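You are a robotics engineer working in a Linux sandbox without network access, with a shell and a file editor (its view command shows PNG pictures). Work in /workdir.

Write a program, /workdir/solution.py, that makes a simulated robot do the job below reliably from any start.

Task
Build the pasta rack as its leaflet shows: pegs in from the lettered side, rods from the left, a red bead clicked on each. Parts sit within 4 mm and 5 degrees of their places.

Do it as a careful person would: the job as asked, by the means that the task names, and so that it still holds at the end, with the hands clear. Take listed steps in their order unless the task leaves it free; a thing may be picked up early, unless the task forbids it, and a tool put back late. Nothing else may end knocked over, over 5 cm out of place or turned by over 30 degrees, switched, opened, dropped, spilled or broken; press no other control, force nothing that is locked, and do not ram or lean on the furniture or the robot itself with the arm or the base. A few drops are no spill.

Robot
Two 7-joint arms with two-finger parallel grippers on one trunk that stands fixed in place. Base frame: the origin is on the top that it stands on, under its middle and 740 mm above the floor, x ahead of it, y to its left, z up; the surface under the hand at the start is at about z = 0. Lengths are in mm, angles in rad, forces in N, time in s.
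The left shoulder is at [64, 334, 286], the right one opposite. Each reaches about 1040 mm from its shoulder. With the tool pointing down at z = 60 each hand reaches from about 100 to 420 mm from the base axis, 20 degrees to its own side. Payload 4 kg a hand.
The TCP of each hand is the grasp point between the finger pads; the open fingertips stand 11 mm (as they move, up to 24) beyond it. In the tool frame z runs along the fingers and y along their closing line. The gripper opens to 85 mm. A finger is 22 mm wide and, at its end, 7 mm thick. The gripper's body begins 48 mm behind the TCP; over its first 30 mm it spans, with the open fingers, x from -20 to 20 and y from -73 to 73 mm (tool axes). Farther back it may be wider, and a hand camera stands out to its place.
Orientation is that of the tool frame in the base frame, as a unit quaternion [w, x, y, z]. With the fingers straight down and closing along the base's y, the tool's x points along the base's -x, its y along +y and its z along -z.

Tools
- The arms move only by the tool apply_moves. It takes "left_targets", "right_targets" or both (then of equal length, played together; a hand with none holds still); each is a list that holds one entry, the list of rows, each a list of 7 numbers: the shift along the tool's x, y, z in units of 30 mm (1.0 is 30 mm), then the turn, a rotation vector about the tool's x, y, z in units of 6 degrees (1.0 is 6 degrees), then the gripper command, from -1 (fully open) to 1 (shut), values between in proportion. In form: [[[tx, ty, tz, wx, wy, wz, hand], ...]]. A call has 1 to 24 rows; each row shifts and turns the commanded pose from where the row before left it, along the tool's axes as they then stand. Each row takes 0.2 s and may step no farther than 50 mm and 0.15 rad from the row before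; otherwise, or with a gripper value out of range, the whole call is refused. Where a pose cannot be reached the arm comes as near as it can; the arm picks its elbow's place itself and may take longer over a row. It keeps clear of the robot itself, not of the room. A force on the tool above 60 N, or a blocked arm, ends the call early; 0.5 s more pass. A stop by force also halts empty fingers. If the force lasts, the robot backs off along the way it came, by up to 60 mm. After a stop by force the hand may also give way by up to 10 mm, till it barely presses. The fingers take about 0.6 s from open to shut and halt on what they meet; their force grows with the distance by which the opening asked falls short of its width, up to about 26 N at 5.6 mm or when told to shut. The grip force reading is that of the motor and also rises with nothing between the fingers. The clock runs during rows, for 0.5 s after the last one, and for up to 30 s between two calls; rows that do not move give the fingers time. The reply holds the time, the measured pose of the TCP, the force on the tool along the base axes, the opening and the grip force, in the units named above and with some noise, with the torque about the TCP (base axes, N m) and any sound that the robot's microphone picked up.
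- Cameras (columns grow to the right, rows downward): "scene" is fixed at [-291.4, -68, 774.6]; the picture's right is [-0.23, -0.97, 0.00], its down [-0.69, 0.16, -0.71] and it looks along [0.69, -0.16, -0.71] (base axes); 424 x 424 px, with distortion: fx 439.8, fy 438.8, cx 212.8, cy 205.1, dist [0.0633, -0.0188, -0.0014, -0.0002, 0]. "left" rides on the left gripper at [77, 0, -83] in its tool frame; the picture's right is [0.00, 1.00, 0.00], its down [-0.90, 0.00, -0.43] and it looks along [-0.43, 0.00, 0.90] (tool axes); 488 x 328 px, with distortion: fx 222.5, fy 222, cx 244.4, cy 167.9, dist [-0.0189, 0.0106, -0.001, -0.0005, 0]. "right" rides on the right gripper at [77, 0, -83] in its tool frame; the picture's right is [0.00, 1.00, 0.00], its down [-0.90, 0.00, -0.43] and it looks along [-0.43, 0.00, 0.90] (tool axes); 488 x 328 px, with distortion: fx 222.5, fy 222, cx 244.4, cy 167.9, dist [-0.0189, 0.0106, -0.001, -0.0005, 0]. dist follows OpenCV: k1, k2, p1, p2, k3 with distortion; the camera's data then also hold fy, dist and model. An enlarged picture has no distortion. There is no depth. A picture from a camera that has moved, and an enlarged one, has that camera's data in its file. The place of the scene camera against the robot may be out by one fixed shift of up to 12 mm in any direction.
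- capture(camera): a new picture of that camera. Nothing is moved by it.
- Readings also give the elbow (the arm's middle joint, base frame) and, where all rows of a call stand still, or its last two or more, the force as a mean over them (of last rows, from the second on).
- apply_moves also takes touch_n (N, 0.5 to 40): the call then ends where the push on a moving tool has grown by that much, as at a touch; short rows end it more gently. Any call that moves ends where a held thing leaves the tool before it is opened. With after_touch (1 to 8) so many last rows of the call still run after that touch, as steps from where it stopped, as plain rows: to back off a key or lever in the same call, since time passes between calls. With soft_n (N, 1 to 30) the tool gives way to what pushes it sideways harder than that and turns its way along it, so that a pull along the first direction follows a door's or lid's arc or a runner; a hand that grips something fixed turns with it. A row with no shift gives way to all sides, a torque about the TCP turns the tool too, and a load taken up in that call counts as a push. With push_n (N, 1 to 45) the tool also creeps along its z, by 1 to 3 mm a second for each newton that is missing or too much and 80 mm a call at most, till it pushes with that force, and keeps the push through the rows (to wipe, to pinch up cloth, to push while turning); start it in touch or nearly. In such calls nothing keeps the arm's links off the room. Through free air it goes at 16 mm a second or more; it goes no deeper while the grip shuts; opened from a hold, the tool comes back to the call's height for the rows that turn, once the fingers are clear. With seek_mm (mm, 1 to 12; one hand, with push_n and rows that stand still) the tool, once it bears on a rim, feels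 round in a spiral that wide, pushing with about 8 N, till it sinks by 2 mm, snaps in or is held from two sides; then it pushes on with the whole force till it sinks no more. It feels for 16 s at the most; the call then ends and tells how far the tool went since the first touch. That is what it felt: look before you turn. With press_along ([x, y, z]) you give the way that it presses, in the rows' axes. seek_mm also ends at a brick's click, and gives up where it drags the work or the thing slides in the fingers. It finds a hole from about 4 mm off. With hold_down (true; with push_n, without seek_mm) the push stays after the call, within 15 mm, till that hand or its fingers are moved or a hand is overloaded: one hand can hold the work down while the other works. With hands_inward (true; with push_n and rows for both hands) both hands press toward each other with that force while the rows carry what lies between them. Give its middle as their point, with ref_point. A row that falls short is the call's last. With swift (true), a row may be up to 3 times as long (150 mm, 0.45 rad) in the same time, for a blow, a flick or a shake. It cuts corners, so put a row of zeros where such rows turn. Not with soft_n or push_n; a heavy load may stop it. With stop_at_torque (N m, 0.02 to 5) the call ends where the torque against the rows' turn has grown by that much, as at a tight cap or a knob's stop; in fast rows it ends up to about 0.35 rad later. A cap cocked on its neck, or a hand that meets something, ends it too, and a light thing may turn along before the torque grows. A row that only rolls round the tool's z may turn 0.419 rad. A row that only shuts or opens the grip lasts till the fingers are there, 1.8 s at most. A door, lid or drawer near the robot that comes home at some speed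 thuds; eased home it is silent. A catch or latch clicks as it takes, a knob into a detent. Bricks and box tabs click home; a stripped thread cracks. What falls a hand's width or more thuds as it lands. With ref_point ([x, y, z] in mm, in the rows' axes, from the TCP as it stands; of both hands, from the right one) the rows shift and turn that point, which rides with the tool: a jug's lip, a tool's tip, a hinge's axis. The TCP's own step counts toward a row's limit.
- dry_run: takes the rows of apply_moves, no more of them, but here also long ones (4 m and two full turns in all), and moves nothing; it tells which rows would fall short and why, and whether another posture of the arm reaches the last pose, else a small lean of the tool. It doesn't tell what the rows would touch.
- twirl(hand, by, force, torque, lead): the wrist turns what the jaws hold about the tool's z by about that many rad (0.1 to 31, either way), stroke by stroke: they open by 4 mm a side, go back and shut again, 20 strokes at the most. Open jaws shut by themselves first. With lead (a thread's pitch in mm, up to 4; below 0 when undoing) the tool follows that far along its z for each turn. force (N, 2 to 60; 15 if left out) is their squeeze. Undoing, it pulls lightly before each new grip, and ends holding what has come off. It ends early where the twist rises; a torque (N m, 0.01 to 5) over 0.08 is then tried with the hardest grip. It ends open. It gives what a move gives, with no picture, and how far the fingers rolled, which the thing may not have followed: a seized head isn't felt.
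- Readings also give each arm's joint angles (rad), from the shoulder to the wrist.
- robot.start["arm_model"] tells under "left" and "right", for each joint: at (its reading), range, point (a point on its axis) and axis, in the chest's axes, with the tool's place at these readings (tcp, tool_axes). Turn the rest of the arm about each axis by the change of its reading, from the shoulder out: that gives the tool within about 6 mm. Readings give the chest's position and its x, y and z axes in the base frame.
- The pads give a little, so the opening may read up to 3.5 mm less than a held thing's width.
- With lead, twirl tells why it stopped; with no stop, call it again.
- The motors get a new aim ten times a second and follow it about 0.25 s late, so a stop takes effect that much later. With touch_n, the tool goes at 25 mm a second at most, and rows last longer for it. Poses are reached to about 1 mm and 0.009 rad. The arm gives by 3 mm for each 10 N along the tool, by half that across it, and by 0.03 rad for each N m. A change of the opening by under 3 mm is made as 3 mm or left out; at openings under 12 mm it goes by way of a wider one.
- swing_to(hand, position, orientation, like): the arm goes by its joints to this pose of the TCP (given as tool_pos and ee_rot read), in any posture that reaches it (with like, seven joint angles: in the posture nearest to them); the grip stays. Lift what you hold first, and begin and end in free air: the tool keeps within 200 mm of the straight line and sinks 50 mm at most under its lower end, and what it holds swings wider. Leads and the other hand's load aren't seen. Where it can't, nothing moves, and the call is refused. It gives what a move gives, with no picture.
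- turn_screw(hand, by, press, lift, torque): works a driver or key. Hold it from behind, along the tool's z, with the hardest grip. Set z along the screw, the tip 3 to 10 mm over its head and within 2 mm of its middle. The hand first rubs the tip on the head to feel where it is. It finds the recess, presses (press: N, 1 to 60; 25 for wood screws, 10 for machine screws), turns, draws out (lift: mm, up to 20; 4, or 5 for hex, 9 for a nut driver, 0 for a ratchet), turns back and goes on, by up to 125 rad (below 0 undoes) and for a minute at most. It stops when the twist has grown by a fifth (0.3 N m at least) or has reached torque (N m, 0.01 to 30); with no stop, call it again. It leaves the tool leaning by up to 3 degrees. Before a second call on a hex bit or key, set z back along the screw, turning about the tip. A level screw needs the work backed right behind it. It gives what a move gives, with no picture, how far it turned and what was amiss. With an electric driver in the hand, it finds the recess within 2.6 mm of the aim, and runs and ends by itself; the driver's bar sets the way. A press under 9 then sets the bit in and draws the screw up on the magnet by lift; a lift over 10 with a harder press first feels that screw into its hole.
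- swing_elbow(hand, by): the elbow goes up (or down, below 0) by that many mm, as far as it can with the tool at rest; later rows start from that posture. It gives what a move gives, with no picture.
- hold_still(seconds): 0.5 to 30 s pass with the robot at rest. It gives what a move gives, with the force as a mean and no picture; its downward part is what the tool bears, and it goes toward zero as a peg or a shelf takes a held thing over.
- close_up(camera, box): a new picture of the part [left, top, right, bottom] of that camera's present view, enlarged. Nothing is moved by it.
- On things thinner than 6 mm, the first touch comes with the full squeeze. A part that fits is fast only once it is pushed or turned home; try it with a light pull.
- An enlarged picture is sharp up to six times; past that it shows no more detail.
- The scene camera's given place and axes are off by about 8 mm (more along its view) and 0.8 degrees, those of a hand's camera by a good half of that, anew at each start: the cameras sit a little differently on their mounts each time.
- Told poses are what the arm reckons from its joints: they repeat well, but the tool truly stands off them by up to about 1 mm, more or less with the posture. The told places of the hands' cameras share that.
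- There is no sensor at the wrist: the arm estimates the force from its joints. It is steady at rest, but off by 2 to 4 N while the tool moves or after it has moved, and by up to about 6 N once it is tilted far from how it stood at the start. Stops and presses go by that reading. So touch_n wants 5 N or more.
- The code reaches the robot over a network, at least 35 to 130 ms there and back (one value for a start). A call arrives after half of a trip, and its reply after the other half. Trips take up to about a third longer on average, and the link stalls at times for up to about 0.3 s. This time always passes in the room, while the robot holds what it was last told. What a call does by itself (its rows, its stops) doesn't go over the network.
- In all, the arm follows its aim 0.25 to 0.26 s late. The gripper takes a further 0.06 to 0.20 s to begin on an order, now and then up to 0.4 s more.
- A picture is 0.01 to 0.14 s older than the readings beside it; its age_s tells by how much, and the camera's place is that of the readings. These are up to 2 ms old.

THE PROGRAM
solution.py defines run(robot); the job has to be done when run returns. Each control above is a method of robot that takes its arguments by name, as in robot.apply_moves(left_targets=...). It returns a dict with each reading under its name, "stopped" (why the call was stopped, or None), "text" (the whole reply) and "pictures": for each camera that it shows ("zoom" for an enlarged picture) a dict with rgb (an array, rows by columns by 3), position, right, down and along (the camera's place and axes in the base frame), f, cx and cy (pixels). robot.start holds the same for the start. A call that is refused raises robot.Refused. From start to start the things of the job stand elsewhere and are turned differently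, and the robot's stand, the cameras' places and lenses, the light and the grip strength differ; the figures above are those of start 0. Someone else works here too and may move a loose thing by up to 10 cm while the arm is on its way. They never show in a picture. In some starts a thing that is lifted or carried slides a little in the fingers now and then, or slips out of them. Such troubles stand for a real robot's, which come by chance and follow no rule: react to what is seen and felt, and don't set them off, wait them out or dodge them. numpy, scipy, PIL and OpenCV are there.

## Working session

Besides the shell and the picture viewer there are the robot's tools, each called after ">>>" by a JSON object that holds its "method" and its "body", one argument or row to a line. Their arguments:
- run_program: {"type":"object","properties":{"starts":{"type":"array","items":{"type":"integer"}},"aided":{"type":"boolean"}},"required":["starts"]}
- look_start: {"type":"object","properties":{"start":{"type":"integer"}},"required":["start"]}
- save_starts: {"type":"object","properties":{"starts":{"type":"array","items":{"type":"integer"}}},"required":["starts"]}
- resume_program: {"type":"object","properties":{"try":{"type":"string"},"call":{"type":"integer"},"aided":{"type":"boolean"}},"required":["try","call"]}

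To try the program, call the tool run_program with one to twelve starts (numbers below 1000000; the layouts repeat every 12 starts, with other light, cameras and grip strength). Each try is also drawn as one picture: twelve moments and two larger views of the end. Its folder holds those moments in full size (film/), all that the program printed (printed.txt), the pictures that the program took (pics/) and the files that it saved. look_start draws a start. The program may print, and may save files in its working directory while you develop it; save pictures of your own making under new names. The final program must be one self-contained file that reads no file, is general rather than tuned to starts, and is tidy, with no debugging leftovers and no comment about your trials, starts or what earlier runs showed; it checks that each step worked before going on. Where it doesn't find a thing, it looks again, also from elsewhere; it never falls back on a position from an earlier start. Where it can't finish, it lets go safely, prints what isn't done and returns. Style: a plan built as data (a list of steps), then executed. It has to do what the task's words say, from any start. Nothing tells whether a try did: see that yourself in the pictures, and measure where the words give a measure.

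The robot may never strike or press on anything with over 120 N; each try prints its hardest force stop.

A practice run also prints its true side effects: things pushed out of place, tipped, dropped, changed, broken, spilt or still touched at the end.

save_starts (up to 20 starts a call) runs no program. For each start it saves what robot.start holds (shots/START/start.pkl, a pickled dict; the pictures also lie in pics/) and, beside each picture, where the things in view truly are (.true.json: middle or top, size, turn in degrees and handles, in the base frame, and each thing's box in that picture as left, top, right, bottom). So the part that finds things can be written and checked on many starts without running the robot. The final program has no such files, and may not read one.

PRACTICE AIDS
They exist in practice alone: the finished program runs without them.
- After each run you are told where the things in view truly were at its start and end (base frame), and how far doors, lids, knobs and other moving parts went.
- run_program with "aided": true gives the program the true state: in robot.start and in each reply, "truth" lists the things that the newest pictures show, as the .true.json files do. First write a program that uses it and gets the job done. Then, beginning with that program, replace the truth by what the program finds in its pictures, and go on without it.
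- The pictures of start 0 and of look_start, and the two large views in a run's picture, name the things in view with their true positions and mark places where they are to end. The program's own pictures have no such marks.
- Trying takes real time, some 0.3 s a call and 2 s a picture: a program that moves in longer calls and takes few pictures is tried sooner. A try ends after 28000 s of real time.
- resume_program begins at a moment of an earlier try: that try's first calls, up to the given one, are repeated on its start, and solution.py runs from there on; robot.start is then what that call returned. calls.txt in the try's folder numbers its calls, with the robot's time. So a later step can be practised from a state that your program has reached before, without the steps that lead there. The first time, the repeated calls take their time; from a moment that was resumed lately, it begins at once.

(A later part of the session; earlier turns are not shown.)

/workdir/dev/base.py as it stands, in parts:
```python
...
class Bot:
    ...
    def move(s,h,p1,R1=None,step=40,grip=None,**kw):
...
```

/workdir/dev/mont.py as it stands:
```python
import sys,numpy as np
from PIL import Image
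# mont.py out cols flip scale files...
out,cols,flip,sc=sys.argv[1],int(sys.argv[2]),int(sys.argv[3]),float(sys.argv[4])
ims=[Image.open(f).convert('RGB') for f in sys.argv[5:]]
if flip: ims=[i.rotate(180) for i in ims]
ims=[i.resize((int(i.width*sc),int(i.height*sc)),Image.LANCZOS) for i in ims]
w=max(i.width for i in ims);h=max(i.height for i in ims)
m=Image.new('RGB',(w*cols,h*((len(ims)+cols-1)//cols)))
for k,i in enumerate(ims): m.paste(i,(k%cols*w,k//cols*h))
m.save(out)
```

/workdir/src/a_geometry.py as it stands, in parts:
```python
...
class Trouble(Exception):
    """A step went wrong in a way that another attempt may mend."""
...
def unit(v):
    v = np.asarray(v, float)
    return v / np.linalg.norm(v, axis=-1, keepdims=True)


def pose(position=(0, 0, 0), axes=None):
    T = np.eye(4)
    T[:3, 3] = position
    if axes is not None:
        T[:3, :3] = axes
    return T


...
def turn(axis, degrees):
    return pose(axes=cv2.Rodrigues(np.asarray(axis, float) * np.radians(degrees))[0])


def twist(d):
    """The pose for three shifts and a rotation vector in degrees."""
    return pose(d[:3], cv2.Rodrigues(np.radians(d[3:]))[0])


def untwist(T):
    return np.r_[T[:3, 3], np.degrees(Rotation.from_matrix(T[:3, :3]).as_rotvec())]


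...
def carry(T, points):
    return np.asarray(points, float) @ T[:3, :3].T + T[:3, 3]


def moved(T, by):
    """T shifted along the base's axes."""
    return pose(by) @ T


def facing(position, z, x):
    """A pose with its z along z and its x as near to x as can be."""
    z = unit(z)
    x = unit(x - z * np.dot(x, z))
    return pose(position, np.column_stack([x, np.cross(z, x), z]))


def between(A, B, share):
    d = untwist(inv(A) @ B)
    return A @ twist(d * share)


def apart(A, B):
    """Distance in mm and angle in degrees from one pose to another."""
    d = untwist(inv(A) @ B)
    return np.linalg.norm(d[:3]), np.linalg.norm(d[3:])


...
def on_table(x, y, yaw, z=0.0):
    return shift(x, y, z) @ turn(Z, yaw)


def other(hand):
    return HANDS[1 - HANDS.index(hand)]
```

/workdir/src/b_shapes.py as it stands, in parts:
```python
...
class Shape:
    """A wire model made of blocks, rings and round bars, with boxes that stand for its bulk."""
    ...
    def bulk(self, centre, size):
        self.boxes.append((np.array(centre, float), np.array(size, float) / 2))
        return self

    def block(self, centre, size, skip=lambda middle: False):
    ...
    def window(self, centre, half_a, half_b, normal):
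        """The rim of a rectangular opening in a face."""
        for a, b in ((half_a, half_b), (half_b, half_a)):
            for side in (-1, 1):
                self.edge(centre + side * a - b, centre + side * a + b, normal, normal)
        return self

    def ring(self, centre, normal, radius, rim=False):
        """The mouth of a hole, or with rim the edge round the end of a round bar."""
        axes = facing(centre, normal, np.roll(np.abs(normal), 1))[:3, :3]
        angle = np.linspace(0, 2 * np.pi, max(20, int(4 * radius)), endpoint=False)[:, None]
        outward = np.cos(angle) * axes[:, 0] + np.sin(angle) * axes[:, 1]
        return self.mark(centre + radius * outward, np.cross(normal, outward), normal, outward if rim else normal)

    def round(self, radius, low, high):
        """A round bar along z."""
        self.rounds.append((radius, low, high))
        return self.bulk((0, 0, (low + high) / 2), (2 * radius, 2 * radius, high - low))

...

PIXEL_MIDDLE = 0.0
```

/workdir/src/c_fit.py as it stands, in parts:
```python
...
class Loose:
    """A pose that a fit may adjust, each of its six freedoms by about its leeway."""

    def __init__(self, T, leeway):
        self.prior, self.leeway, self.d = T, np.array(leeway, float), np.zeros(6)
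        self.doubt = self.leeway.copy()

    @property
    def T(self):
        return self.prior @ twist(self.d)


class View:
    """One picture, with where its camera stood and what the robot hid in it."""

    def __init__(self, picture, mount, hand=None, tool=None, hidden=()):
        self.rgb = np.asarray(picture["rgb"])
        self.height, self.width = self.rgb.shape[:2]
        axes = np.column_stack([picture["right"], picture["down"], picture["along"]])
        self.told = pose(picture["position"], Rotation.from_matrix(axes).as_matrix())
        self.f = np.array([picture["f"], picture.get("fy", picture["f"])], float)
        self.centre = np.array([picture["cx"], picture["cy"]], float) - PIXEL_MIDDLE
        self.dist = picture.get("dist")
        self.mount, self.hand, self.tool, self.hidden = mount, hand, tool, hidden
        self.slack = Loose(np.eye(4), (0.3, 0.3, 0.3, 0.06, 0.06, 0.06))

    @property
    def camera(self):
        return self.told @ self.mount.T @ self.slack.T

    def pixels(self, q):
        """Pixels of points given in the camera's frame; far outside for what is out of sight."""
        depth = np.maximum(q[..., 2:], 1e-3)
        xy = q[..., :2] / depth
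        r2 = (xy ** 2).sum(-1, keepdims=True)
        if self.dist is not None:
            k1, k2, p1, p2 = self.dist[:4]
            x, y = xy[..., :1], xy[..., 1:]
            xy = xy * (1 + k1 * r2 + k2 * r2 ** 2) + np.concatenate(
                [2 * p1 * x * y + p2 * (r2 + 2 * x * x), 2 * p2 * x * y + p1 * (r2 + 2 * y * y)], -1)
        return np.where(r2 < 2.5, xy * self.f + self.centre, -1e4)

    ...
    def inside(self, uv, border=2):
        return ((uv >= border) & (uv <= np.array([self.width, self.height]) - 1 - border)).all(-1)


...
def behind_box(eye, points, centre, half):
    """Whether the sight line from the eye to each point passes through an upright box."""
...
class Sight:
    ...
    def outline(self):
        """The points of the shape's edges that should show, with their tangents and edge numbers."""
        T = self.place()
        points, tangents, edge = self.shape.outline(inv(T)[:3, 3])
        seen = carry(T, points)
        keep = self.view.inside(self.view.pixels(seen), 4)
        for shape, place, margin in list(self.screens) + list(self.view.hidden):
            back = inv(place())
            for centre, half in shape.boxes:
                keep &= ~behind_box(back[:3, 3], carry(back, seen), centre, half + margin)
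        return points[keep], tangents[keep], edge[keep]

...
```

```bash
cd /workdir; cat > src/d_arms.py <<'EOF'


# ------------------------------------------------------------------ the arms' kinematics and bulk

WRIST = 309.5
LIMIT_MARGIN = 0.12
TRUNK = np.array([[0, 0, 25, 55], [0, 0, 65, 50], [-50, 0, 80, 50]] + [[-45, 0, z, 34] for z in range(120, 1150, 40)], float)


def tip_reach(opening):
    """How far the fingertips stand beyond the TCP."""
    return 24 - 57 + np.sqrt(57 ** 2 - (opening / 2 - 5.5) ** 2)


def hand_balls(opening):
    """Balls (x, y, z, radius) in the tool's frame that fill the hand."""
    tip, pad = tip_reach(opening), opening / 2
    outer = np.array([0, 56 + 0.1 * opening, -62 - 0.22 * opening])
    knuckle, root = np.array([0, pad + 21, tip - 47]), np.array([0, 13, -78])
    finger = [(x, pad + 3.5, tip - 3.5, 4) for x in (-7.5, 0, 7.5)]
    finger += [(x, pad + 7, tip - z, 8) for x in (-4, 4) for z in (13, 22, 31)]
    finger += [(*(knuckle + (outer - knuckle) * s), 16) for s in (0, 0.35, 0.7, 1)]
    finger += [(*(np.array([x, pad + 7, tip - 42]) * (1 - s) + s * (root + x * X)), 11)
               for x in (-11, 11) for s in (0, 0.33, 0.66)]
    finger += [(0, 22, -72, 25), (64, 33, -151, 24)]
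    finger = np.array(finger, float)
    body = [(0, 0, -68, 23), (0, 0, -122, 48), (83, 0, -96, 25), (55, 0, -112, 15), (64, 0, -151, 22)]
    body += [(0, 0, z, 48) for z in (-165, -200, -235, -270)]
    return np.vstack([finger, finger * (1, -1, 1, 1), body])


def spin(axis, angles):
    K = np.cross(np.eye(3), axis)
    return np.eye(3) + np.sin(angles)[:, None, None] * K + (1 - np.cos(angles))[:, None, None] * (K @ K)


class Arm:
    """One arm's kinematics, for many postures at once."""

    def __init__(self, model, chest):
        self.at = np.array(model["at"])
        self.low, self.high = np.array(model["range"]).T
        self.axis = unit(np.array(model["axis"]) @ chest[:3, :3].T)
        self.point = carry(chest, model["point"])
        axes = Rotation.from_matrix(np.array(model["tool_axes"]).T).as_matrix()
        self.home = chest @ pose(model["tcp"], axes)
        self.shoulder = np.r_[self.point[0, :2], self.point[1, 2]]
        self.upper, self.fore = (np.linalg.norm(self.point[k + 2] - self.point[k]) for k in (1, 3))
        turns, _ = self.links(np.zeros((1, 7)))
        upright = np.array([turns[k][0] @ self.axis[k] for k in range(7)])
        self.sense = np.sign([upright[k, 1 if k % 2 else 2] for k in range(7)])
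        self.upright = self.tool(np.zeros((1, 7)))[0, :3, :3]
        self.column = np.array([(*self.shoulder[:2], z, 52) for z in range(20, 240, 35)] + [(*self.shoulder, 70)])

    def links(self, q):
        R, t, turns, shifts = np.eye(3)[None], np.zeros((1, 3)), [], []
        for k in range(7):
            step = spin(self.axis[k], q[:, k] - self.at[k])
            t = t + (R @ (self.point[k] - step @ self.point[k])[..., None])[..., 0]
            R = R @ step
            turns.append(R)
            shifts.append(t)
        return turns, shifts

    def tool(self, q, links=None):
        turns, shifts = links or self.links(q)
        T = np.tile(np.eye(4), (len(q), 1, 1))
        T[:, :3, :3], T[:, :3, 3] = turns[6], shifts[6]
        return T @ self.home

    def solve(self, T, q, rounds=6):
        """The postures nearest to q that put the tool at T, and which of them truly do."""
        for k in range(rounds + 1):
            turns, shifts = links = self.links(q)
            now = self.tool(q, links)
            error = np.hstack([(T[:3, 3] - now[:, :3, 3]) / 300,
                               0.5 * np.cross(now[:, :3, :3], T[:3, :3], axis=-2).sum(-1)])
            if k == rounds or np.abs(error).max() < 3e-4:
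                break
            axes = np.stack([R @ a for R, a in zip(turns, self.axis)], 1)
            points = np.stack([R @ p + t for R, t, p in zip(turns, shifts, self.point)], 1)
            J = np.concatenate([np.cross(axes, now[:, None, :3, 3] - points) / 300, axes], 2)
            pull = np.linalg.solve(J.transpose(0, 2, 1) @ J + 1e-3 * np.eye(6), error[..., None])
            q = q + np.clip((J @ pull)[..., 0], -0.3, 0.3)
        return q, (np.abs(error).max(1) < 3e-3) & (self.room(q) > 0)

    def room(self, q):
        """How far the postures stay from the joints' limits, beyond a margin."""
        return np.minimum(q - self.low, self.high - q).min(-1) - LIMIT_MARGIN

    def postures(self, T, swivels=(0, -20, 20, -40, 40, -65, 65)):
        """Postures for a tool pose, with the elbow swung by these angles from its highest place."""
        reach = T[:3, 3] - WRIST * T[:3, 2] - self.shoulder
        span = np.linalg.norm(reach)
        if not abs(self.upper - self.fore) + 20 < span < self.upper + self.fore - 12:
            return np.zeros((0, 7))
        axes = facing(X, reach, Z + 1e-3 * X)[:3, :3]
        ahead = (self.upper ** 2 - self.fore ** 2 + span ** 2) / (2 * span)
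        swivel, shoulder, wrist = np.array(list(itertools.product(np.radians(swivels), (1, -1), (1, -1)))).T
        elbow = ahead * axes[:, 2] + np.sqrt(self.upper ** 2 - ahead ** 2) * (
            np.cos(swivel)[:, None] * axes[:, 0] + np.sin(swivel)[:, None] * axes[:, 1])
        R, angles = np.eye(3)[None], []
        for way, sign in ((elbow, shoulder), (reach - elbow, 1), (T[:3, :3] @ self.upright.T[:, 2], wrist)):
            local = (R.transpose(0, 2, 1) @ unit(way)[..., None])[..., 0]
            angles += [np.arctan2(sign * local[:, 1], sign * local[:, 0]), sign * np.arccos(np.clip(local[:, 2], -1, 1))]
            R = R @ spin(Z, angles[-2]) @ spin(Y, angles[-1])
        rest = R.transpose(0, 2, 1) @ T[:3, :3] @ self.upright.T
        q = np.column_stack(angles + [np.arctan2(rest[:, 1, 0], rest[:, 0, 0])]) * self.sense
        q, good = self.solve(T, q[self.room(q) > -0.1]) if (self.room(q) > -0.1).any() else (q, np.zeros(len(q), bool))
        return q[good]

    def balls(self, q, tool_balls):
        """Centres and radii of the balls that fill the arm's links and what its tool bears."""
        turns, shifts = links = self.links(q)
        shoulder, elbow, wrist = (turns[k] @ self.point[k] + shifts[k] for k in (1, 3, 5))
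        limbs = [shoulder + (elbow - shoulder) * s for s in np.linspace(0.15, 1, 7)]
        limbs += [elbow + (wrist - elbow) * s for s in np.linspace(0.2, 1, 6)]
        T = self.tool(q, links)
        borne = tool_balls[:, :3] @ T[:, :3, :3].transpose(0, 2, 1) + T[:, None, :3, 3]
        radii = np.r_[62, 56, 54, 54, 56, 62, 72, 60, 52, 48, 48, 50, 58, tool_balls[:, 3]]
        return np.concatenate([np.stack(limbs, 1), borne], 1), radii


LIMB_BALLS = 13


class Space:
    """The room that one arm, with given balls on its tool, has among boxes, walls and other balls."""

    def __init__(self, arm, tool_balls, boxes, walls, others):
        self.arm, self.tool_balls, self.boxes, self.walls, self.others = arm, tool_balls, boxes, walls, others

    def clearance(self, q):
        centres, radii = self.arm.balls(q, self.tool_balls)
        padded = radii + np.where(radii > 40, 12, 0)
        gaps = centres[..., 2] - radii + 1
        for normal, offset in self.walls:
            gaps = np.minimum(gaps, offset - centres @ normal - padded)
        top = max((box[2][1][2] for box in self.boxes), default=0)
        rows, columns = np.nonzero(centres[..., 2] - padded < top + 40)
        near, size, least = centres[rows, columns], padded[columns], gaps[rows, columns]
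        for back, half, (low, high) in self.boxes:
            close = np.nonzero(((near > low - size[:, None] - 40) & (near < high + size[:, None] + 40)).all(1))[0]
            beyond = np.abs(carry(back, near[close])) - half
            distance = np.linalg.norm(np.maximum(beyond, 0), axis=1) + np.minimum(beyond.max(1), 0)
            least[close] = np.minimum(least[close], distance - size[close])
        gaps[rows, columns] = least
        least = gaps.min(1)
        for balls, first, margin in ((self.others, 0, 14), (self.arm.column, 8, 8)):
            part = centres[:, first:]
            square = (part ** 2).sum(-1)[..., None] - 2 * part @ balls[:, :3].T + (balls[:, :3] ** 2).sum(-1)
            distance = np.sqrt(np.maximum(square, 0)) - balls[:, 3]
            least = np.minimum(least, (distance.min(2) - radii[first:]).min(1) - margin)
        own = np.linalg.norm(centres[:, LIMB_BALLS:, None] - centres[:, None, :8], axis=-1) - radii[:8]
        return np.minimum(np.minimum(least, (own.min(2) - radii[LIMB_BALLS:]).min(1)), 40)

    def follow(self, poses, starts=None):
        """Postures along straight moves through the poses: (postures, step, joint), and a cost for each."""
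        path = [poses[0]]
        for a, b in zip(poses, poses[1:]):
            far, angle = apart(a, b)
            count = int(max(far / 25, angle / 8)) + 1
            path += [glide(a, b, (k + 1) / count) for k in range(count)]
        q = self.arm.postures(poses[0]) if starts is None else starts
        trail, least = q[:, None][:, :0], np.full(len(q), np.inf)
        for T in path:
            if not len(q):
                break
            new, good = self.arm.solve(T, q)
            least = np.minimum(least, self.clearance(new))
            good &= (least > 0) & (np.abs(new - q).max(1) < 0.5)
            trail, q, least = np.concatenate([trail, new[:, None]], 1)[good], new[good], least[good]
        if not len(q):
            return trail, least
        strain = np.maximum(0.35 - self.arm.room(trail).min(1), 0) * 4
        strain += np.maximum(0.3 - np.abs(trail[..., 5]).min(1), 0) * 4 + np.maximum(0.6 - trail[..., 3].min(1), 0) * 4
        return trail, strain + np.maximum(12 - least, 0) * 0.15 + np.abs(trail[:, -1] - trail[:, 0]).max(1) * 0.5

    def route(self, start, goal, random):
        """Postures from start to goal with clear straight swings between them, or None."""
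        ends = np.array([start, goal])
        spare = np.minimum(self.clearance(ends) - 1.5, 22)

        def clear(a, b):
            q = np.linspace(a, b, int(np.abs(b - a).max() / 0.035) + 2)
            away = np.abs(q[:, None] - ends).max(2)
            needed = np.minimum((spare + 60 * np.maximum(away - 0.05, 0)).min(1), 22)
            return all((self.clearance(q[k::4]) >= needed[k::4]).all() for k in (2, 0, 1, 3) if len(q) > k)

        if clear(start, goal):
            return [start, goal]
        trees = [[[start]], [[goal]]]
        low, high = self.arm.low + LIMIT_MARGIN, self.arm.high - LIMIT_MARGIN
        for attempt in range(900):
            mine, theirs = trees[attempt % 2], trees[1 - attempt % 2]
            aim = np.clip(start + (goal - start) * random.random() + random.normal(0, 0.25 + attempt / 400, 7), low, high)
            trail = min(mine, key=lambda t: np.linalg.norm(t[-1] - aim))
            new = trail[-1] + (aim - trail[-1]) * min(1, 0.6 / np.linalg.norm(aim - trail[-1]))
            if clear(trail[-1], new):
                mine.append(trail + [new])
                link = min(theirs, key=lambda t: np.linalg.norm(t[-1] - new))
                if clear(new, link[-1]):
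                    way = (trail + [new] + link[::-1])[::1 if attempt % 2 == 0 else -1]
                    return shorten(way, clear, random)
        return None


def glide(A, B, share):
    """The pose part of the way along a straight, evenly turning move."""
    return pose(A[:3, 3] + (B[:3, 3] - A[:3, 3]) * share, between(A, B, share)[:3, :3])


def shorten(way, clear, random):
    for _ in range(12):
        k = 0
        while k < len(way) - 2:
            if clear(way[k], way[k + 2]):
                del way[k + 1]
            else:
                k += 1
        if len(way) > 2:
            k = random.integers(1, len(way) - 1)
            new = way[k] + (way[k - 1] + way[k + 1] - 2 * way[k]) * 0.2
            if clear(way[k - 1], new) and clear(new, way[k + 1]):
                way[k] = new
    return way


def placed_boxes(shape, T, margin=0.0):
    """A shape's boxes as the clearance test wants them."""
    boxes = []
    for centre, half in shape.boxes:
        frame, extent = T @ pose(centre), np.abs(T[:3, :3]) @ (half + margin)
        boxes.append((inv(frame), half + margin, (frame[:3, 3] - extent, frame[:3, 3] + extent)))
    return boxes


def filling_balls(shape, T):
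    """Balls that fill a shape's boxes, for a thing in the hand."""
    balls = []
    for centre, half in shape.boxes:
        radius = min(half.min(), 15)
        axes = [np.linspace(radius - h, h - radius, int(np.ceil((h - radius) / max(radius, 8))) + 1) for h in half]
        points = carry(T, centre + np.array(list(itertools.product(*axes))))
        balls.append(np.column_stack([points, np.full(len(points), radius)]))
    return np.vstack(balls)
EOF
cat > dev/t_arm.py <<'EOF'
exec(open('/workdir/dev/lib.py').read())
st,data=pickle.load(open('runs/005_start10/data.pkl','rb'))
chest=pose(st['chest position'],np.array(st['chest axes']).T)
arms={h:Arm(st['arm_model'][h],chest) for h in HANDS}
for h,a in arms.items(): print(a.sense,a.upright,a.upper,a.fore,a.shoulder)
T=facing((350,100,60),-Z,-X)
for h,a in arms.items():
    t=time.time();q=a.postures(T);print(len(q),time.time()-t);print(q[:6])
    sp=Space(a,hand_balls(40),[],[],np.vstack([TRUNK,arms[other(h)].column]))
    t=time.time();tr,c=sp.follow([moved(T,(0,0,100)),T]);print(tr.shape,c,time.time()-t)
    t=time.time();w=sp.route(a.at,tr[c.argmin(),0],np.random.default_rng(0));print(np.array(w),time.time()-t)
    t=time.time();w=sp.route(tr[-1,0],tr[0,0],np.random.default_rng(0));print(np.array(w),time.time()-t)
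for tag,h,P,r in data[6:]:
    sp=Space(arms[h],hand_balls(85),[],[],np.vstack([TRUNK,arms[other(h)].column]))
    print(tag,h,sp.clearance(np.array([r[h+'_joint angles']])),np.array(r[h+'_joint angles']))
EOF
python3 dev/t_arm.py
```

```text
[-1.  1.  1.  1.  1.  1.  1.] [[-1. -0.  0.]
 [ 0. -1.  0.]
 [ 0.  0.  1.]] 420.75644546230114 314.37026633636714 [ 60.23 329.88 285.8 ]
[ 1.  1. -1.  1. -1.  1. -1.] [[-1. -0. -0.]
 [ 0. -1. -0.]
 [-0. -0.  1.]] 420.8177060240256 314.44409010774814 [  59.97 -330.12  285.8 ]
17 0.0015349388122558594
[[ 0.67  0.55 -0.    2.09  0.    0.5   2.47]
 [ 0.24  0.64 -0.6   2.08  0.63  0.61  1.86]
 [ 0.24  0.64 -0.6   2.08 -2.51 -0.61 -1.28]
 [ 1.11  0.61  0.62  2.11  2.53 -0.61 -0.06]
 [-2.09 -0.62 -2.53  2.08  2.53 -0.63 -0.01]
 [-0.    0.84 -1.03  2.07  1.    0.85  1.51]]
(11, 6, 7) [0.29 0.21 0.69 0.82 0.76 0.16 0.17 0.36 0.16 0.14 0.15] 0.012495756149291992
[[ 0.6   0.5  -0.06  1.38  0.03  1.26  2.47]
 [-0.19  0.97 -1.58  1.95  1.01  1.37  1.43]] 0.0032300949096679688
[[-0.19  0.97 -1.58  1.95 -2.14 -1.37 -1.71]
 [ 0.67  0.34 -0.    1.98  0.    0.82  2.47]] 0.006967067718505859
23 0.0013747215270996094
[[ 0.97  0.77 -0.    1.57  0.    0.8   2.17]
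 [ 1.26  0.81  0.48  1.58 -0.45  0.87  2.53]
 [ 1.26  0.81  0.48  1.58  2.69 -0.87 -0.61]
 [-1.93 -0.82 -2.66  1.56 -0.45  0.88  2.57]
 [-1.93 -0.82 -2.66  1.56  2.69 -0.88 -0.57]
 [ 0.7   0.83 -0.48  1.56  0.46  0.87  1.8 ]]
(21, 6, 7) [0.12 0.12 0.89 0.42 0.87 0.12 0.84 0.48 0.85 0.98 0.1  1.92 0.96 0.1  0.1  0.7  0.69 0.08 0.08 1.09 1.09] 0.014282464981079102
[[ 2.04 -0.71  1.34  1.74  0.69  1.59  2.39]
 [ 0.37  1.07 -1.39  1.44  1.05  1.48  1.4 ]] 0.004914283752441406
[[-2.84 -1.06  1.73  1.5  -2.1  -1.46 -1.73]
 [-2.62 -0.98  0.07  1.06 -2.1  -0.54  0.49]
 [ 0.97  0.63 -0.    1.47  0.    1.05  2.17]] 0.9142913818359375
pole right [40.] [ 3.06 -1.46  0.2   1.85  0.75  2.02  3.06]
foot0 right [40.] [ 0.77  0.63 -0.02  1.24 -0.29  1.58  2.4 ]
full right [40.] [ 0.77  0.63 -0.02  1.24 -0.29  1.58  2.4 ]
foot1 right [40.] [1.2  0.35 0.04 1.72 0.   1.06 1.98]
foot2 right [40.] [ 0.79  0.99 -1.13  0.98  0.82  2.02  3.06]
foot3 right [40.] [ 0.27  0.59 -1.35  2.26  1.06  1.07  2.43]
foot4 right [35.57] [ 1.09  0.73 -0.49  1.46  0.7   1.1  -0.24]
foot5 right [40.] [ 0.39  0.52 -0.99  2.18  0.87  0.81  1.18]
foot6 right [40.] [ 0.8   0.85 -0.86  1.5   0.86  1.15  1.26]
foot7 right [40.] [ 0.02  1.02 -1.13  1.69  0.55  1.22  1.87]
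foot8 right [40.] [ 0.53  1.21 -1.05  1.02  0.54  1.46  1.84]
foot0 left [40.] [ 3.06 -0.71  1.99  1.56  0.27  1.51  2.05]
full left [40.] [ 3.06 -0.71  1.99  1.56  0.27  1.51  2.05]
foot1 left [40.] [ 3.06 -0.34  1.81  2.06  0.4   1.03  1.69]
foot2 left [40.] [ 3.06 -0.55  1.62  2.01  0.58  1.19  1.58]
foot3 left [40.] [ 3.06 -0.61  1.57  2.02  0.65  1.22  1.44]
foot4 left [25.84] [ 3.06 -1.07  1.06  2.53  1.04  1.66  2.12]
foot5 left [40.] [ 3.06 -0.56  1.62  2.4   1.03  1.01  2.12]
foot6 left [40.] [ 2.87 -0.4   1.83  2.48  0.93  0.68  1.38]
foot7 left [40.] [ 3.06 -1.1   1.59  2.02  1.01  1.31  1.29]
foot8 left [40.] [ 2.74 -1.29  1.58  1.92  0.87  1.51  1.67]
```

```bash
cd /workdir; python3 - <<'EOF'
import re
s=open('src/c_fit.py').read()
s=s.replace('''    def __init__(self, picture, mount, hand=None, tool=None, hidden=()):''','''    def __init__(self, picture, mount, hand=None, lens=None, opening=0.0, balls=np.zeros((0, 4))):''')
s=s.replace(" - PIXEL_MIDDLE"," - 0.5")
s=s.replace('''        self.mount, self.hand, self.tool, self.hidden = mount, hand, tool, hidden
''','''        self.mount, self.hand, self.lens, self.opening, self.balls = mount, hand, lens, opening, balls
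''')
s=s.replace('''    def pixels(self, q):''','''    @property
    def tool(self):
        """The pose of the tool that bears this camera."""
        return self.told @ inv(self.lens)

    def of(self, T):
        return inv(self.camera) @ T

    def of_held(self, T):
        return inv(self.lens @ self.mount.T) @ T

    def hides(self, seen, margin=1.5):
        """Which points, given in the camera's frame, lie behind a part of the robot."""
        balls = carry(inv(self.camera), self.balls[:, :3])
        length = np.linalg.norm(seen, axis=1, keepdims=True)
        along = seen / length @ balls.T
        hidden = (((balls ** 2).sum(1) - along ** 2 < self.balls[:, 3] ** 2) & (along > 0) & (along < length)).any(1)
        if self.hand:
            camera = self.lens @ self.mount.T
            for centre, half in finger_shape(self.opening).boxes:
                hidden |= behind_box(camera[:3, 3], carry(camera, seen), centre, half + margin)
        return hidden

    def pixels(self, q):''')
s=s.replace('''        keep = self.view.inside(self.view.pixels(seen), 4)
        for shape, place, margin in list(self.screens) + list(self.view.hidden):''','''        keep = self.view.inside(self.view.pixels(seen), 4) & ~self.view.hides(seen)
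        for shape, place, margin in self.screens:''')
open('src/c_fit.py','w').write(s)
s=open('src/b_shapes.py').read()
s=s.replace('PIXEL_MIDDLE = 0.0\n','''def tip_reach(opening):
    """How far the fingertips stand beyond the TCP."""
    return 24 - 57 + np.sqrt(57 ** 2 - (opening / 2 - 5.5) ** 2)


def finger_shape(opening):
    shape, tip, pad = Shape().bulk((0, 0, -75), (40, 84, 54)), tip_reach(opening), opening / 2
    for side in (-1, 1):
        shape.bulk((0, side * (pad + 4), tip - 19), (22, 8, 40))
        shape.bulk((0, side * (pad + 8), tip - 24), (22, 16, 38))
        shape.bulk((0, side * (pad + 20), tip - 46), (38, 40, 22))
        shape.bulk((0, side * (pad / 2 + 40), tip - 72), (38, 80 - pad, 34))
    return shape
''')
open('src/b_shapes.py','w').write(s)
s=open('src/d_arms.py').read()
s=s.replace('''def tip_reach(opening):
    """How far the fingertips stand beyond the TCP."""
    return 24 - 57 + np.sqrt(57 ** 2 - (opening / 2 - 5.5) ** 2)


''','')
open('src/d_arms.py','w').write(s)
EOF
cat > src/b_shapes2.py <<'EOF'


PLATE, SOCKET_X, SOCKET_TOP, SOCKET_SIZE, PEG_Z = 18.0, 115.0, 54.0, (42.0, 54.0), 39.0
POST_SIZE, POST_HOLE = (18.0, 30.0, 230.0), PEG_Z - PLATE
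BAR_SIZE, BAR_HOLE_Z, BAR_SINK = (28.0, 210.0, 43.0), 32.0, 20.0
BAR_HOLES = (-84.0, -42.0, 0.0, 42.0, 84.0)
PEG_HEAD, PEG_SHANK, ROD_HEAD, ROD_SHAFT, BEAD_LENGTH = 24.0, 54.0, 19.0, 270.0, 21.0


def foot_shape():
    shape = Shape().block((0, 0, PLATE / 2 + 0.5), (299.4, 129.3, PLATE - 1))
    for x in (-SOCKET_X, SOCKET_X):
        shape.block((x, 0, (PLATE + SOCKET_TOP) / 2 - 0.15), (42, 53.7, SOCKET_TOP - PLATE - 0.3), lambda m: m[2] < PLATE + 1)
        shape.window(np.array([x, 0, SOCKET_TOP - 0.3]), 9.35 * X, 15.3 * Y, Z)
        for side in (-1, 1):
            shape.ring(np.array([x, side * 27, PEG_Z]), side * Y, 3.6)
    return shape


def post_shape(hole=True):
    shape = Shape().block((0, 0, POST_SIZE[2] / 2), np.array(POST_SIZE) - 0.2)
    for side in (-1, 1) if hole else ():
        shape.ring(np.array([0, side * 15, POST_HOLE]), side * Y, 3.6)
    return shape


def bar_shape():
    shape = Shape().block((0, 0, BAR_SIZE[2] / 2), np.array(BAR_SIZE) - 0.2)
    for y, side in itertools.product(BAR_HOLES, (-1, 1)):
        shape.ring(np.array([side * 14, y, BAR_HOLE_Z]), side * X, 5.5)
    return shape


def pin_shape(head_radius, head, radius, length, spacing):
    shape = Shape(spacing).round(head_radius, -head, 0).round(radius, 0, length)
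    return shape.ring(0 * Z, Z, head_radius, True).ring(-head * Z, -Z, head_radius - 1, True).ring(length * Z, Z, radius - 1.2, True)


def bead_shape():
    shape = Shape(1.5).round(11, 0, BEAD_LENGTH - 1)
    return shape.ring(0 * Z, -Z, 11, True).ring((BEAD_LENGTH - 1) * Z, Z, 10.2, True)


SHAPES = {"foot": foot_shape(), "post": post_shape(), "bar": bar_shape(), "bead": bead_shape(),
          "peg": pin_shape(8, PEG_HEAD, 3.2, PEG_SHANK, 1.5), "rod": pin_shape(10, ROD_HEAD, 5, ROD_SHAFT, 4)}


class Thing:
    """Something on the table: its kind, its shape and where it was last seen."""

    def __init__(self, kind, T, shape=None):
        self.kind, self.T, self.shape = kind, T, shape or SHAPES[kind]

    @property
    def middle(self):
        return carry(self.T, corners(self.shape).mean(0))


def corners(shape):
    signs = np.array(list(itertools.product((-1, 1), repeat=3)))
    return np.vstack([centre + half * signs for centre, half in shape.boxes])
EOF
cat > src/e_rig.py <<'EOF'


# ------------------------------------------------------------------ driving the robot

OPEN = 85.0
Way = namedtuple("Way", "hand poses trail cost")


class Rig:
    """The robot's arms and cameras, and what is known of the things round them."""

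    def __init__(self, robot):
        self.robot, self.reading = robot, robot.start
        chest = pose(robot.start["chest position"], Rotation.from_matrix(np.array(robot.start["chest axes"]).T).as_matrix())
        self.arms = {hand: Arm(robot.start["arm_model"][hand], chest) for hand in HANDS}
        self.mounts = {hand: Loose(np.eye(4), (5, 5, 12, 0.6, 0.6, 0.6)) for hand in HANDS}
        self.lens = {hand: inv(self.tool(hand)) @ View(robot.start["pictures"][hand], None).told for hand in HANDS}
        self.aim = {hand: self.tool(hand) for hand in HANDS}
        self.asked = {hand: OPEN for hand in HANDS}
        self.load = {hand: None for hand in HANDS}
        self.things, self.walls, self.heard = [], [], ""
        self.random = np.random.default_rng(0)

    # readings

    def tool(self, hand):
        w, x, y, z = self.reading[hand + "_ee_rot"]
        return pose(self.reading[hand + "_tool_pos"], Rotation.from_quat([x, y, z, w]).as_matrix())

    def joints(self, hand):
        return np.array(self.reading[hand + "_joint angles"])

    def opening(self, hand):
        return self.reading[hand + "_grip_width"]

    def force(self, hand):
        return np.array(self.reading[hand + "_wrist_force"])

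    def call(self, name, **arguments):
        self.reading = getattr(self.robot, name)(**arguments)
        return self.reading["stopped"]

    # room

    def tool_balls(self, opening, load=None):
        return np.vstack([hand_balls(opening)] + ([filling_balls(load[0].shape, load[1])] if load else []))

    def body(self, hand, q=None):
        """The balls that fill an arm, as it stands or in the given postures."""
        q = self.joints(hand)[None] if q is None else q
        centres, radii = self.arms[hand].balls(q, self.tool_balls(self.opening(hand), self.load[hand]))
        return np.column_stack([centres.reshape(-1, 3), np.tile(radii, len(q))])

    def space(self, hand, opening=None, load=None, ignore=(), things=None, partner=None):
        """The room for one arm; partner holds the balls of the other arm, if that is to count."""
        held = [entry[0] for entry in self.load.values() if entry]
        boxes = [box for thing in (self.things if things is None else things)
                 if thing not in ignore and thing not in held and not (load and thing is load[0])
                 for box in placed_boxes(thing.shape, thing.T)]
        others = [TRUNK, self.arms[other(hand)].column] + ([] if partner is None else [partner])
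        opening = self.opening(hand) if opening is None else opening
        return Space(self.arms[hand], self.tool_balls(opening, load), boxes, self.walls, np.vstack(others))

    def way(self, hand, poses, space, starts=None):
        """The best posture for straight moves through the poses, or None."""
        trail, cost = space.follow(poses, starts)
        if not len(trail):
            return None
        arm = self.arms[hand]
        elbow = arm.balls(trail[:, 0], np.zeros((0, 4)))[0][:, 6]
        cost = cost + (arm.shoulder[2] + arm.upper - elbow[:, 2]) / 300
        cost = cost + 0.3 * np.abs(trail[:, 0] - self.joints(hand)).max(1) + 0.1 * np.abs(trail[:, 0, [0, 2, 4]]).sum(1)
        return Way(hand, poses, trail[cost.argmin()], cost.min())

    # moves

    def rows(self, hand, poses, step, count=None):
        rows, now = [], self.aim[hand]
        for target in poses:
            far, angle = apart(now, target)
            steps, start = count or int(max(far / step, angle / min(6, step / 4))) + 1, now
            for k in range(steps):
                new = glide(start, target, (k + 1) / steps)
                d = untwist(inv(now) @ new)
                rows.append(([float(v) for v in np.r_[d[:3] / 30, d[3:] / 6, 1 - 2 * self.asked[hand] / OPEN]], new))
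                now = new
        return rows

    def play(self, rows, **options):
        """Plays each hand's rows together, and tells why they were stopped, if they were."""
        for k in range(0, len(next(iter(rows.values()))), 24):
            targets = {hand + "_targets": [[row for row, _ in part[k:k + 24]]] for hand, part in rows.items()}
            stopped = self.call("apply_moves", **targets, **options)
            for hand, part in rows.items():
                aim = part[k:k + 24][-1][1]
                astray = stopped or "push_n" in options or apart(aim, self.tool(hand))[0] > 15
                self.aim[hand] = self.tool(hand) if astray else aim
            if stopped:
                return stopped
        return None

    def slide(self, hand, *poses, step=30, **options):
        """Moves the tool straight through the poses."""
        return self.play({hand: self.rows(hand, poses, step)}, **options)

    def grip(self, hand, opening):
        self.asked[hand] = opening
        self.play({hand: self.rows(hand, [self.aim[hand]], 30)})
        return self.opening(hand)

    def swing(self, hand, T, q):
        x, y, z, w = Rotation.from_matrix(T[:3, :3]).as_quat()
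        stopped = self.call("swing_to", hand=hand, position=[float(v) for v in T[:3, 3]],
                            orientation=[float(v) for v in (w, x, y, z)], like=[float(v) for v in q])
        self.aim[hand] = self.tool(hand) if stopped else T
        return stopped

    def travel(self, way):
        """Takes an arm through free air to the first pose of a way."""
        hand, arm, goal = way.hand, self.arms[way.hand], way.trail[0]
        space = self.space(hand, load=self.load[hand], partner=self.body(other(hand)))
        route = space.route(self.joints(hand), goal, self.random)
        if route is None:
            raise Trouble("no clear route for the %s arm" % hand)
        hops = [a + (b - a) * (k + 1) / count for a, b in zip(route, route[1:])
                for count in [int(np.abs(b - a).max() / 1.0) + 1] for k in range(count)]
        for k, q in enumerate(hops):
            try:
                stopped = self.swing(hand, way.poses[0] if k == len(hops) - 1 else arm.tool(q[None])[0], q)
            except self.robot.Refused as refusal:
                raise Trouble("the %s arm refused a swing: %s" % (hand, refusal))
            if stopped:
                raise Trouble("the %s arm was stopped on its way: %s" % (hand, stopped))
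            if np.abs(self.joints(hand) - q).max() > 0.1: print("swing off", self.joints(hand) - q)

    # pictures

    def view(self, picture, hand):
        return View(picture, self.mounts[hand], hand, self.lens[hand], self.opening(hand),
                    np.vstack([self.body(other(hand)), self.body(hand)[:LIMB_BALLS], TRUNK] + [arm.column for arm in self.arms.values()]))

    def look(self, hand, points=None, border=15):
        """A picture from a hand's camera, enlarged to the given points with a border in mm."""
        if points is not None:
            whole = View(self.robot.start["pictures"][hand], None)
            seen = carry(inv(self.tool(hand) @ self.lens[hand] @ self.mounts[hand].T), points)
            uv = whole.pixels(seen)
            uv, pad = uv[uv[:, 0] > -1e3], border * whole.f[0] / max(np.median(seen[:, 2]), 50)
            if len(uv):
                size = np.array([whole.width, whole.height])
                low, high = np.clip(uv.min(0) - pad, 0, size), np.clip(uv.max(0) + pad, 0, size)
                span = size * np.clip(((high - low) / size).max(), 0.2, 1)
                low = np.clip((low + high - span) / 2, 0, size - span)
                if span[0] < 0.9 * size[0]:
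                    box = [int(v) for v in np.r_[low, low + span]]
                    return self.view(self.robot.close_up(camera=hand, box=box)["pictures"]["zoom"], hand)
        return self.view(self.robot.capture(camera=hand)["pictures"][hand], hand)

    def viewpoint(self, hand, target, along, distance, down):
        """The tool pose from which the camera looks along that way at the target."""
        along = unit(along)
        return facing(target - along * distance, along, np.cross(down, along)) @ inv(self.lens[hand] @ self.mounts[hand].T)
EOF
cat > dev/build.sh <<'EOF'
#!/bin/bash
# build.sh [extra files]: joins the sources into solution.py
cd /workdir; cat src/*.py "$@" > solution.py; python3 -m py_compile solution.py
EOF
chmod +x dev/build.sh
cat > dev/proto.py <<'EOF'

import pickle,time
np.set_printoptions(precision=2, suppress=True, linewidth=170)
def lying(kind,x,y,yaw):
    # truth convention: z axis of the part lies along (sin yaw, -cos yaw)
    d=np.array([np.sin(np.radians(yaw)),-np.cos(np.radians(yaw)),0])
    mid,z={'post':(115,9),'peg':((PEG_SHANK-PEG_HEAD)/2,8),'rod':((ROD_SHAFT-ROD_HEAD)/2,19)}[kind]
    return Thing(kind,facing(np.array([x,y,z])-d*mid,d,Z))
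def start10(rig):
    t=[Thing('foot',on_table(283.5,57.5,-93.8)),lying('post',521,-237,92+90*0),lying('post',460,-289,92),Thing('bar',on_table(393,-183,2)),Thing('bar',on_table(334,-255,-6)),
       lying('peg',249,-380,-95),lying('peg',324,-465,-72)]+[lying('rod',x,392.4,0) for x in (257,303,349,395,441)]+[Thing('bead',on_table(x,y,0)) for x,y in [(257,-128),(88,-181),(146,-208),(142,-350),(133,-302)]]
    for p in t[1:3]:
        m=p.middle; p.T=moved(turn(Z,-90)@moved(p.T,-m),m)
    t.append(Thing('leaflet',on_table(615,80,0),Shape().bulk((0,0,133),(200,470,266))))
    rig.things=t; rig.walls=[(X,740),(-Y,720)]
    rig.mounts['left'].prior=twist(np.array([1.64,0.88,15.63,0.17,-0.35,-0.16]))
    rig.mounts['right'].prior=twist(np.array([3.98,-0.74,-2.97,-0.36,0.15,-0.23]))
    return t
def watch(rig,hand,target,along,dist,downs=None):
    ways=[]
    sp=rig.space(hand,load=rig.load[hand],partner=rig.body(other(hand)))
    for d in downs or [X,-X,Y,-Y]:
        if np.linalg.norm(np.cross(unit(d),unit(along)))<.3: continue
        w=rig.way(hand,[rig.viewpoint(hand,np.array(target,float),along,dist,np.array(d,float))],sp)
        if w: ways.append(w)
    if not ways: print('no view',target,along); return False
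    rig.travel(min(ways,key=lambda w:w.cost)); rig.call('hold_still',seconds=.5); return True
def vdump(v):
    d=dict(v.__dict__); d['mount']=v.mount.T; d.pop('slack'); return d
EOF
cat > dev/x1.py <<'EOF'
def run(robot):
    rig=Rig(robot); t=start10(rig); out=[]
    def shots(tag,hand,thing,specs):
        for target,along,dist,size in specs:
            c=carry(thing.T,target)
            if watch(rig,hand,c,along,dist):
                out.append((tag,thing.T,vdump(rig.look(hand,c[None],size))))
    shots('post','right',t[1],[((0,0,115),(0,0,-1),260,100),((0,0,115),(.5,0,-1),260,100),((0,0,15),(.8,0,-1),200,30),((0,0,215),(.8,0,-1),200,30),((0,0,15),(.3,.5,-1),200,30),((0,0,215),(.3,-.5,-1),200,30)])
    shots('bar','right',t[4],[((0,0,30),(0,0,-1),260,90),((0,0,30),(.8,0,-1),260,90),((0,-70,30),(1,.4,-1),200,40),((0,70,30),(1,-.4,-1),200,40),((0,0,30),(-.8,0,-1),260,90)])
    shots('peg','right',t[5],[((0,0,15),(0,0,-1),170,40),((0,0,15),(0,-.7,-1),170,40),((0,0,15),(-.6,0,-1),170,40),((0,0,15),(.4,0,-1),170,40)])
    shots('bead','right',t[12],[((0,0,11),(0,0,-1),170,15),((0,0,11),(0,.9,-1),170,15),((0,0,11),(-.9,0,-1),170,15)])
    shots('rod','left',t[9],[((0,0,125),(0,0,-1),280,130),((0,0,125),(.6,0,-1),280,130),((0,0,0),(0,0,-1),170,25),((0,0,265),(0,0,-1),170,20),((0,0,0),(.6,0,-1),170,25),((0,0,265),(.6,0,-1),170,20)])
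    pickle.dump(out,open('data.pkl','wb'))
EOF
dev/build.sh dev/proto.py dev/x1.py; python3 - <<'EOF'
import json
for t in json.load(open('/workdir/shots/10/pics/000_right.true.json'))['things']: print(t)
EOF
```

```text
{'name': 'rack foot', 'centre': [283.0, 58.0, 27.0], 'size': [300.0, 130.0, 54.0], 'yaw': -94.0, 'tilt': 0, 'foot_top_z': [0.0, 54.0], 'box': [401, -1, 496, 69]}
{'name': 'rack post', 'centre': [521.0, -237.0, 9.0], 'size': [18.0, 30.0, 230.0], 'yaw': 92.0, 'tilt': 90, 'foot_top_z': [0.0, 18.0], 'box': [240, 155, 364, 177]}
{'name': 'cross bar', 'centre': [393.0, -183.0, 22.0], 'size': [28.0, 210.0, 43.0], 'yaw': 2.0, 'tilt': 0, 'foot_top_z': [0.0, 43.0], 'box': [277, 85, 420, 111]}
{'name': 'locking peg', 'centre': [249.0, -380.0, 8.0], 'size': [16.0, 16.0, 78.0], 'yaw': -95.0, 'tilt': 90, 'foot_top_z': [-1.0, 17.0], 'box': [216, 0, 221, 23]}
{'name': 'rack post', 'centre': [460.0, -289.0, 9.0], 'size': [18.0, 30.0, 230.0], 'yaw': 92.0, 'tilt': 90, 'foot_top_z': [0.0, 18.0], 'box': [210, 124, 342, 146]}
{'name': 'cross bar', 'centre': [334.0, -255.0, 22.0], 'size': [28.0, 210.0, 43.0], 'yaw': -6.0, 'tilt': 0, 'foot_top_z': [0.0, 43.0], 'box': [233, 38, 382, 77]}
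{'name': 'locking peg', 'centre': [324.0, -465.0, 8.0], 'size': [16.0, 16.0, 78.0], 'yaw': -72.0, 'tilt': 90, 'foot_top_z': [-1.0, 17.0], 'box': [149, 20, 178, 76]}
{'name': 'drying rod', 'centre': [257.0, 393.0, 19.0], 'size': [20.0, 20.0, 289.0], 'yaw': 0.0, 'tilt': 90, 'foot_top_z': [7.0, 31.0]}
{'name': 'drying rod', 'centre': [303.0, 392.0, 19.0], 'size': [20.0, 20.0, 289.0], 'yaw': 0.0, 'tilt': 90, 'foot_top_z': [7.0, 31.0]}
{'name': 'drying rod', 'centre': [349.0, 392.0, 19.0], 'size': [20.0, 20.0, 289.0], 'yaw': 0.0, 'tilt': 90, 'foot_top_z': [7.0, 31.0]}
{'name': 'drying rod', 'centre': [395.0, 392.0, 19.0], 'size': [20.0, 20.0, 289.0], 'yaw': 0.0, 'tilt': 90, 'foot_top_z': [7.0, 31.0]}
{'name': 'drying rod', 'centre': [441.0, 392.0, 19.0], 'size': [20.0, 20.0, 289.0], 'yaw': 0.0, 'tilt': 90, 'foot_top_z': [7.0, 31.0]}
{'name': 'end bead', 'centre': [257.0, -128.0, 11.0], 'size': [22.0, 22.0, 21.0], 'yaw': -57.0, 'tilt': 0, 'foot_top_z': [0.0, 21.0], 'box': [387, 0, 407, 8]}
{'name': 'end bead', 'centre': [88.0, -181.0, 11.0], 'size': [22.0, 22.0, 21.0], 'yaw': -26.0, 'tilt': 0, 'foot_top_z': [0.0, 21.0]}
{'name': 'end bead', 'centre': [146.0, -208.0, 11.0], 'size': [22.0, 22.0, 21.0], 'yaw': -114.0, 'tilt': 0, 'foot_top_z': [0.0, 21.0]}
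{'name': 'end bead', 'centre': [142.0, -350.0, 11.0], 'size': [22.0, 22.0, 21.0], 'yaw': -123.0, 'tilt': 0, 'foot_top_z': [0.0, 21.0]}
```

```bash
cd /workdir; sed -i "s/lying('peg',249,-380,-95),lying('peg',324,-465,-72)/lying('peg',249,-380,85),lying('peg',324,-465,108)/" dev/proto.py; dev/build.sh dev/proto.py dev/x1.py
```

```text
(no output)
```

>>> {"method": "run_program", "body": {
  "starts": [10]
}}

```text
start 10: the program ran to its end; ended at 195 s after 101 calls; force stops 0; side effects: none; picture: runs/006_start10/film.png
truly, at the start (base frame, mm): rack foot middle [283.0, 58.0, 27.0], turned -94.0 degrees; rack post middle [521.0, -237.0, 9.0], turned 92.0 degrees; cross bar middle [393.0, -183.0, 22.0], turned 2.0 degrees; locking peg middle [249.0, -380.0, 8.0], turned -95.0 degrees; rack post middle [460.0, -289.0, 9.0], turned 92.0 degrees; cross bar middle [334.0, -255.0, 22.0], turned -6.0 degrees; locking peg middle [324.0, -465.0, 8.0], turned -72.0 degrees; drying rod middle [257.0, 393.0, 19.0], turned 0.0 degrees; drying rod middle [303.0, 392.0, 19.0], turned 0.0 degrees; drying rod middle [349.0, 392.0, 19.0], turned 0.0 degrees; drying rod middle [395.0, 392.0, 19.0], turned 0.0 degrees; drying rod middle [441.0, 392.0, 19.0], turned 0.0 degrees; end bead middle [257.0, -128.0, 11.0], turned -57.0 degrees; end bead middle [88.0, -181.0, 11.0], turned -26.0 degrees; end bead middle [146.0, -208.0, 11.0], turned -114.0 degrees; end bead middle [142.0, -350.0, 11.0], turned -123.0 degrees
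truly, at the end (base frame, mm): rack foot middle [283.0, 58.0, 27.0], turned -94.0 degrees; rack post middle [521.0, -237.0, 9.0], turned 92.0 degrees; cross bar middle [393.0, -183.0, 22.0], turned 2.0 degrees; locking peg middle [249.0, -380.0, 8.0], turned -95.0 degrees; rack post middle [460.0, -289.0, 9.0], turned 92.0 degrees; cross bar middle [334.0, -255.0, 22.0], turned -6.0 degrees; locking peg middle [324.0, -465.0, 8.0], turned -72.0 degrees; drying rod middle [257.0, 393.0, 19.0], turned 0.0 degrees; drying rod middle [303.0, 392.0, 19.0], turned 0.0 degrees; drying rod middle [349.0, 392.0, 19.0], turned 0.0 degrees; drying rod middle [395.0, 392.0, 19.0], turned 0.0 degrees; drying rod middle [441.0, 392.0, 19.0], turned 0.0 degrees; end bead middle [257.0, -128.0, 11.0], turned -57.0 degrees; end bead middle [88.0, -181.0, 11.0], turned -26.0 degrees; end bead middle [146.0, -208.0, 11.0], turned -114.0 degrees; end bead middle [133.0, -302.0, 11.0], turned 43.0 degrees
no view [ 334. -255.   30.] (0.8, 0, -1)
no view [ 326.68 -324.62   30.  ] (1, 0.4, -1)
no view [ 249. -380.    8.] (0.4, 0, -1)
no view [ 257. -128.   11.] (0, 0.9, -1)
```

```bash
cd /workdir; D=$(ls -d runs/* | tail -1); python3 dev/mont.py /tmp/m.png 6 0 0.66 $D/pics/*zoom.png
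```

```text
(no output)
```

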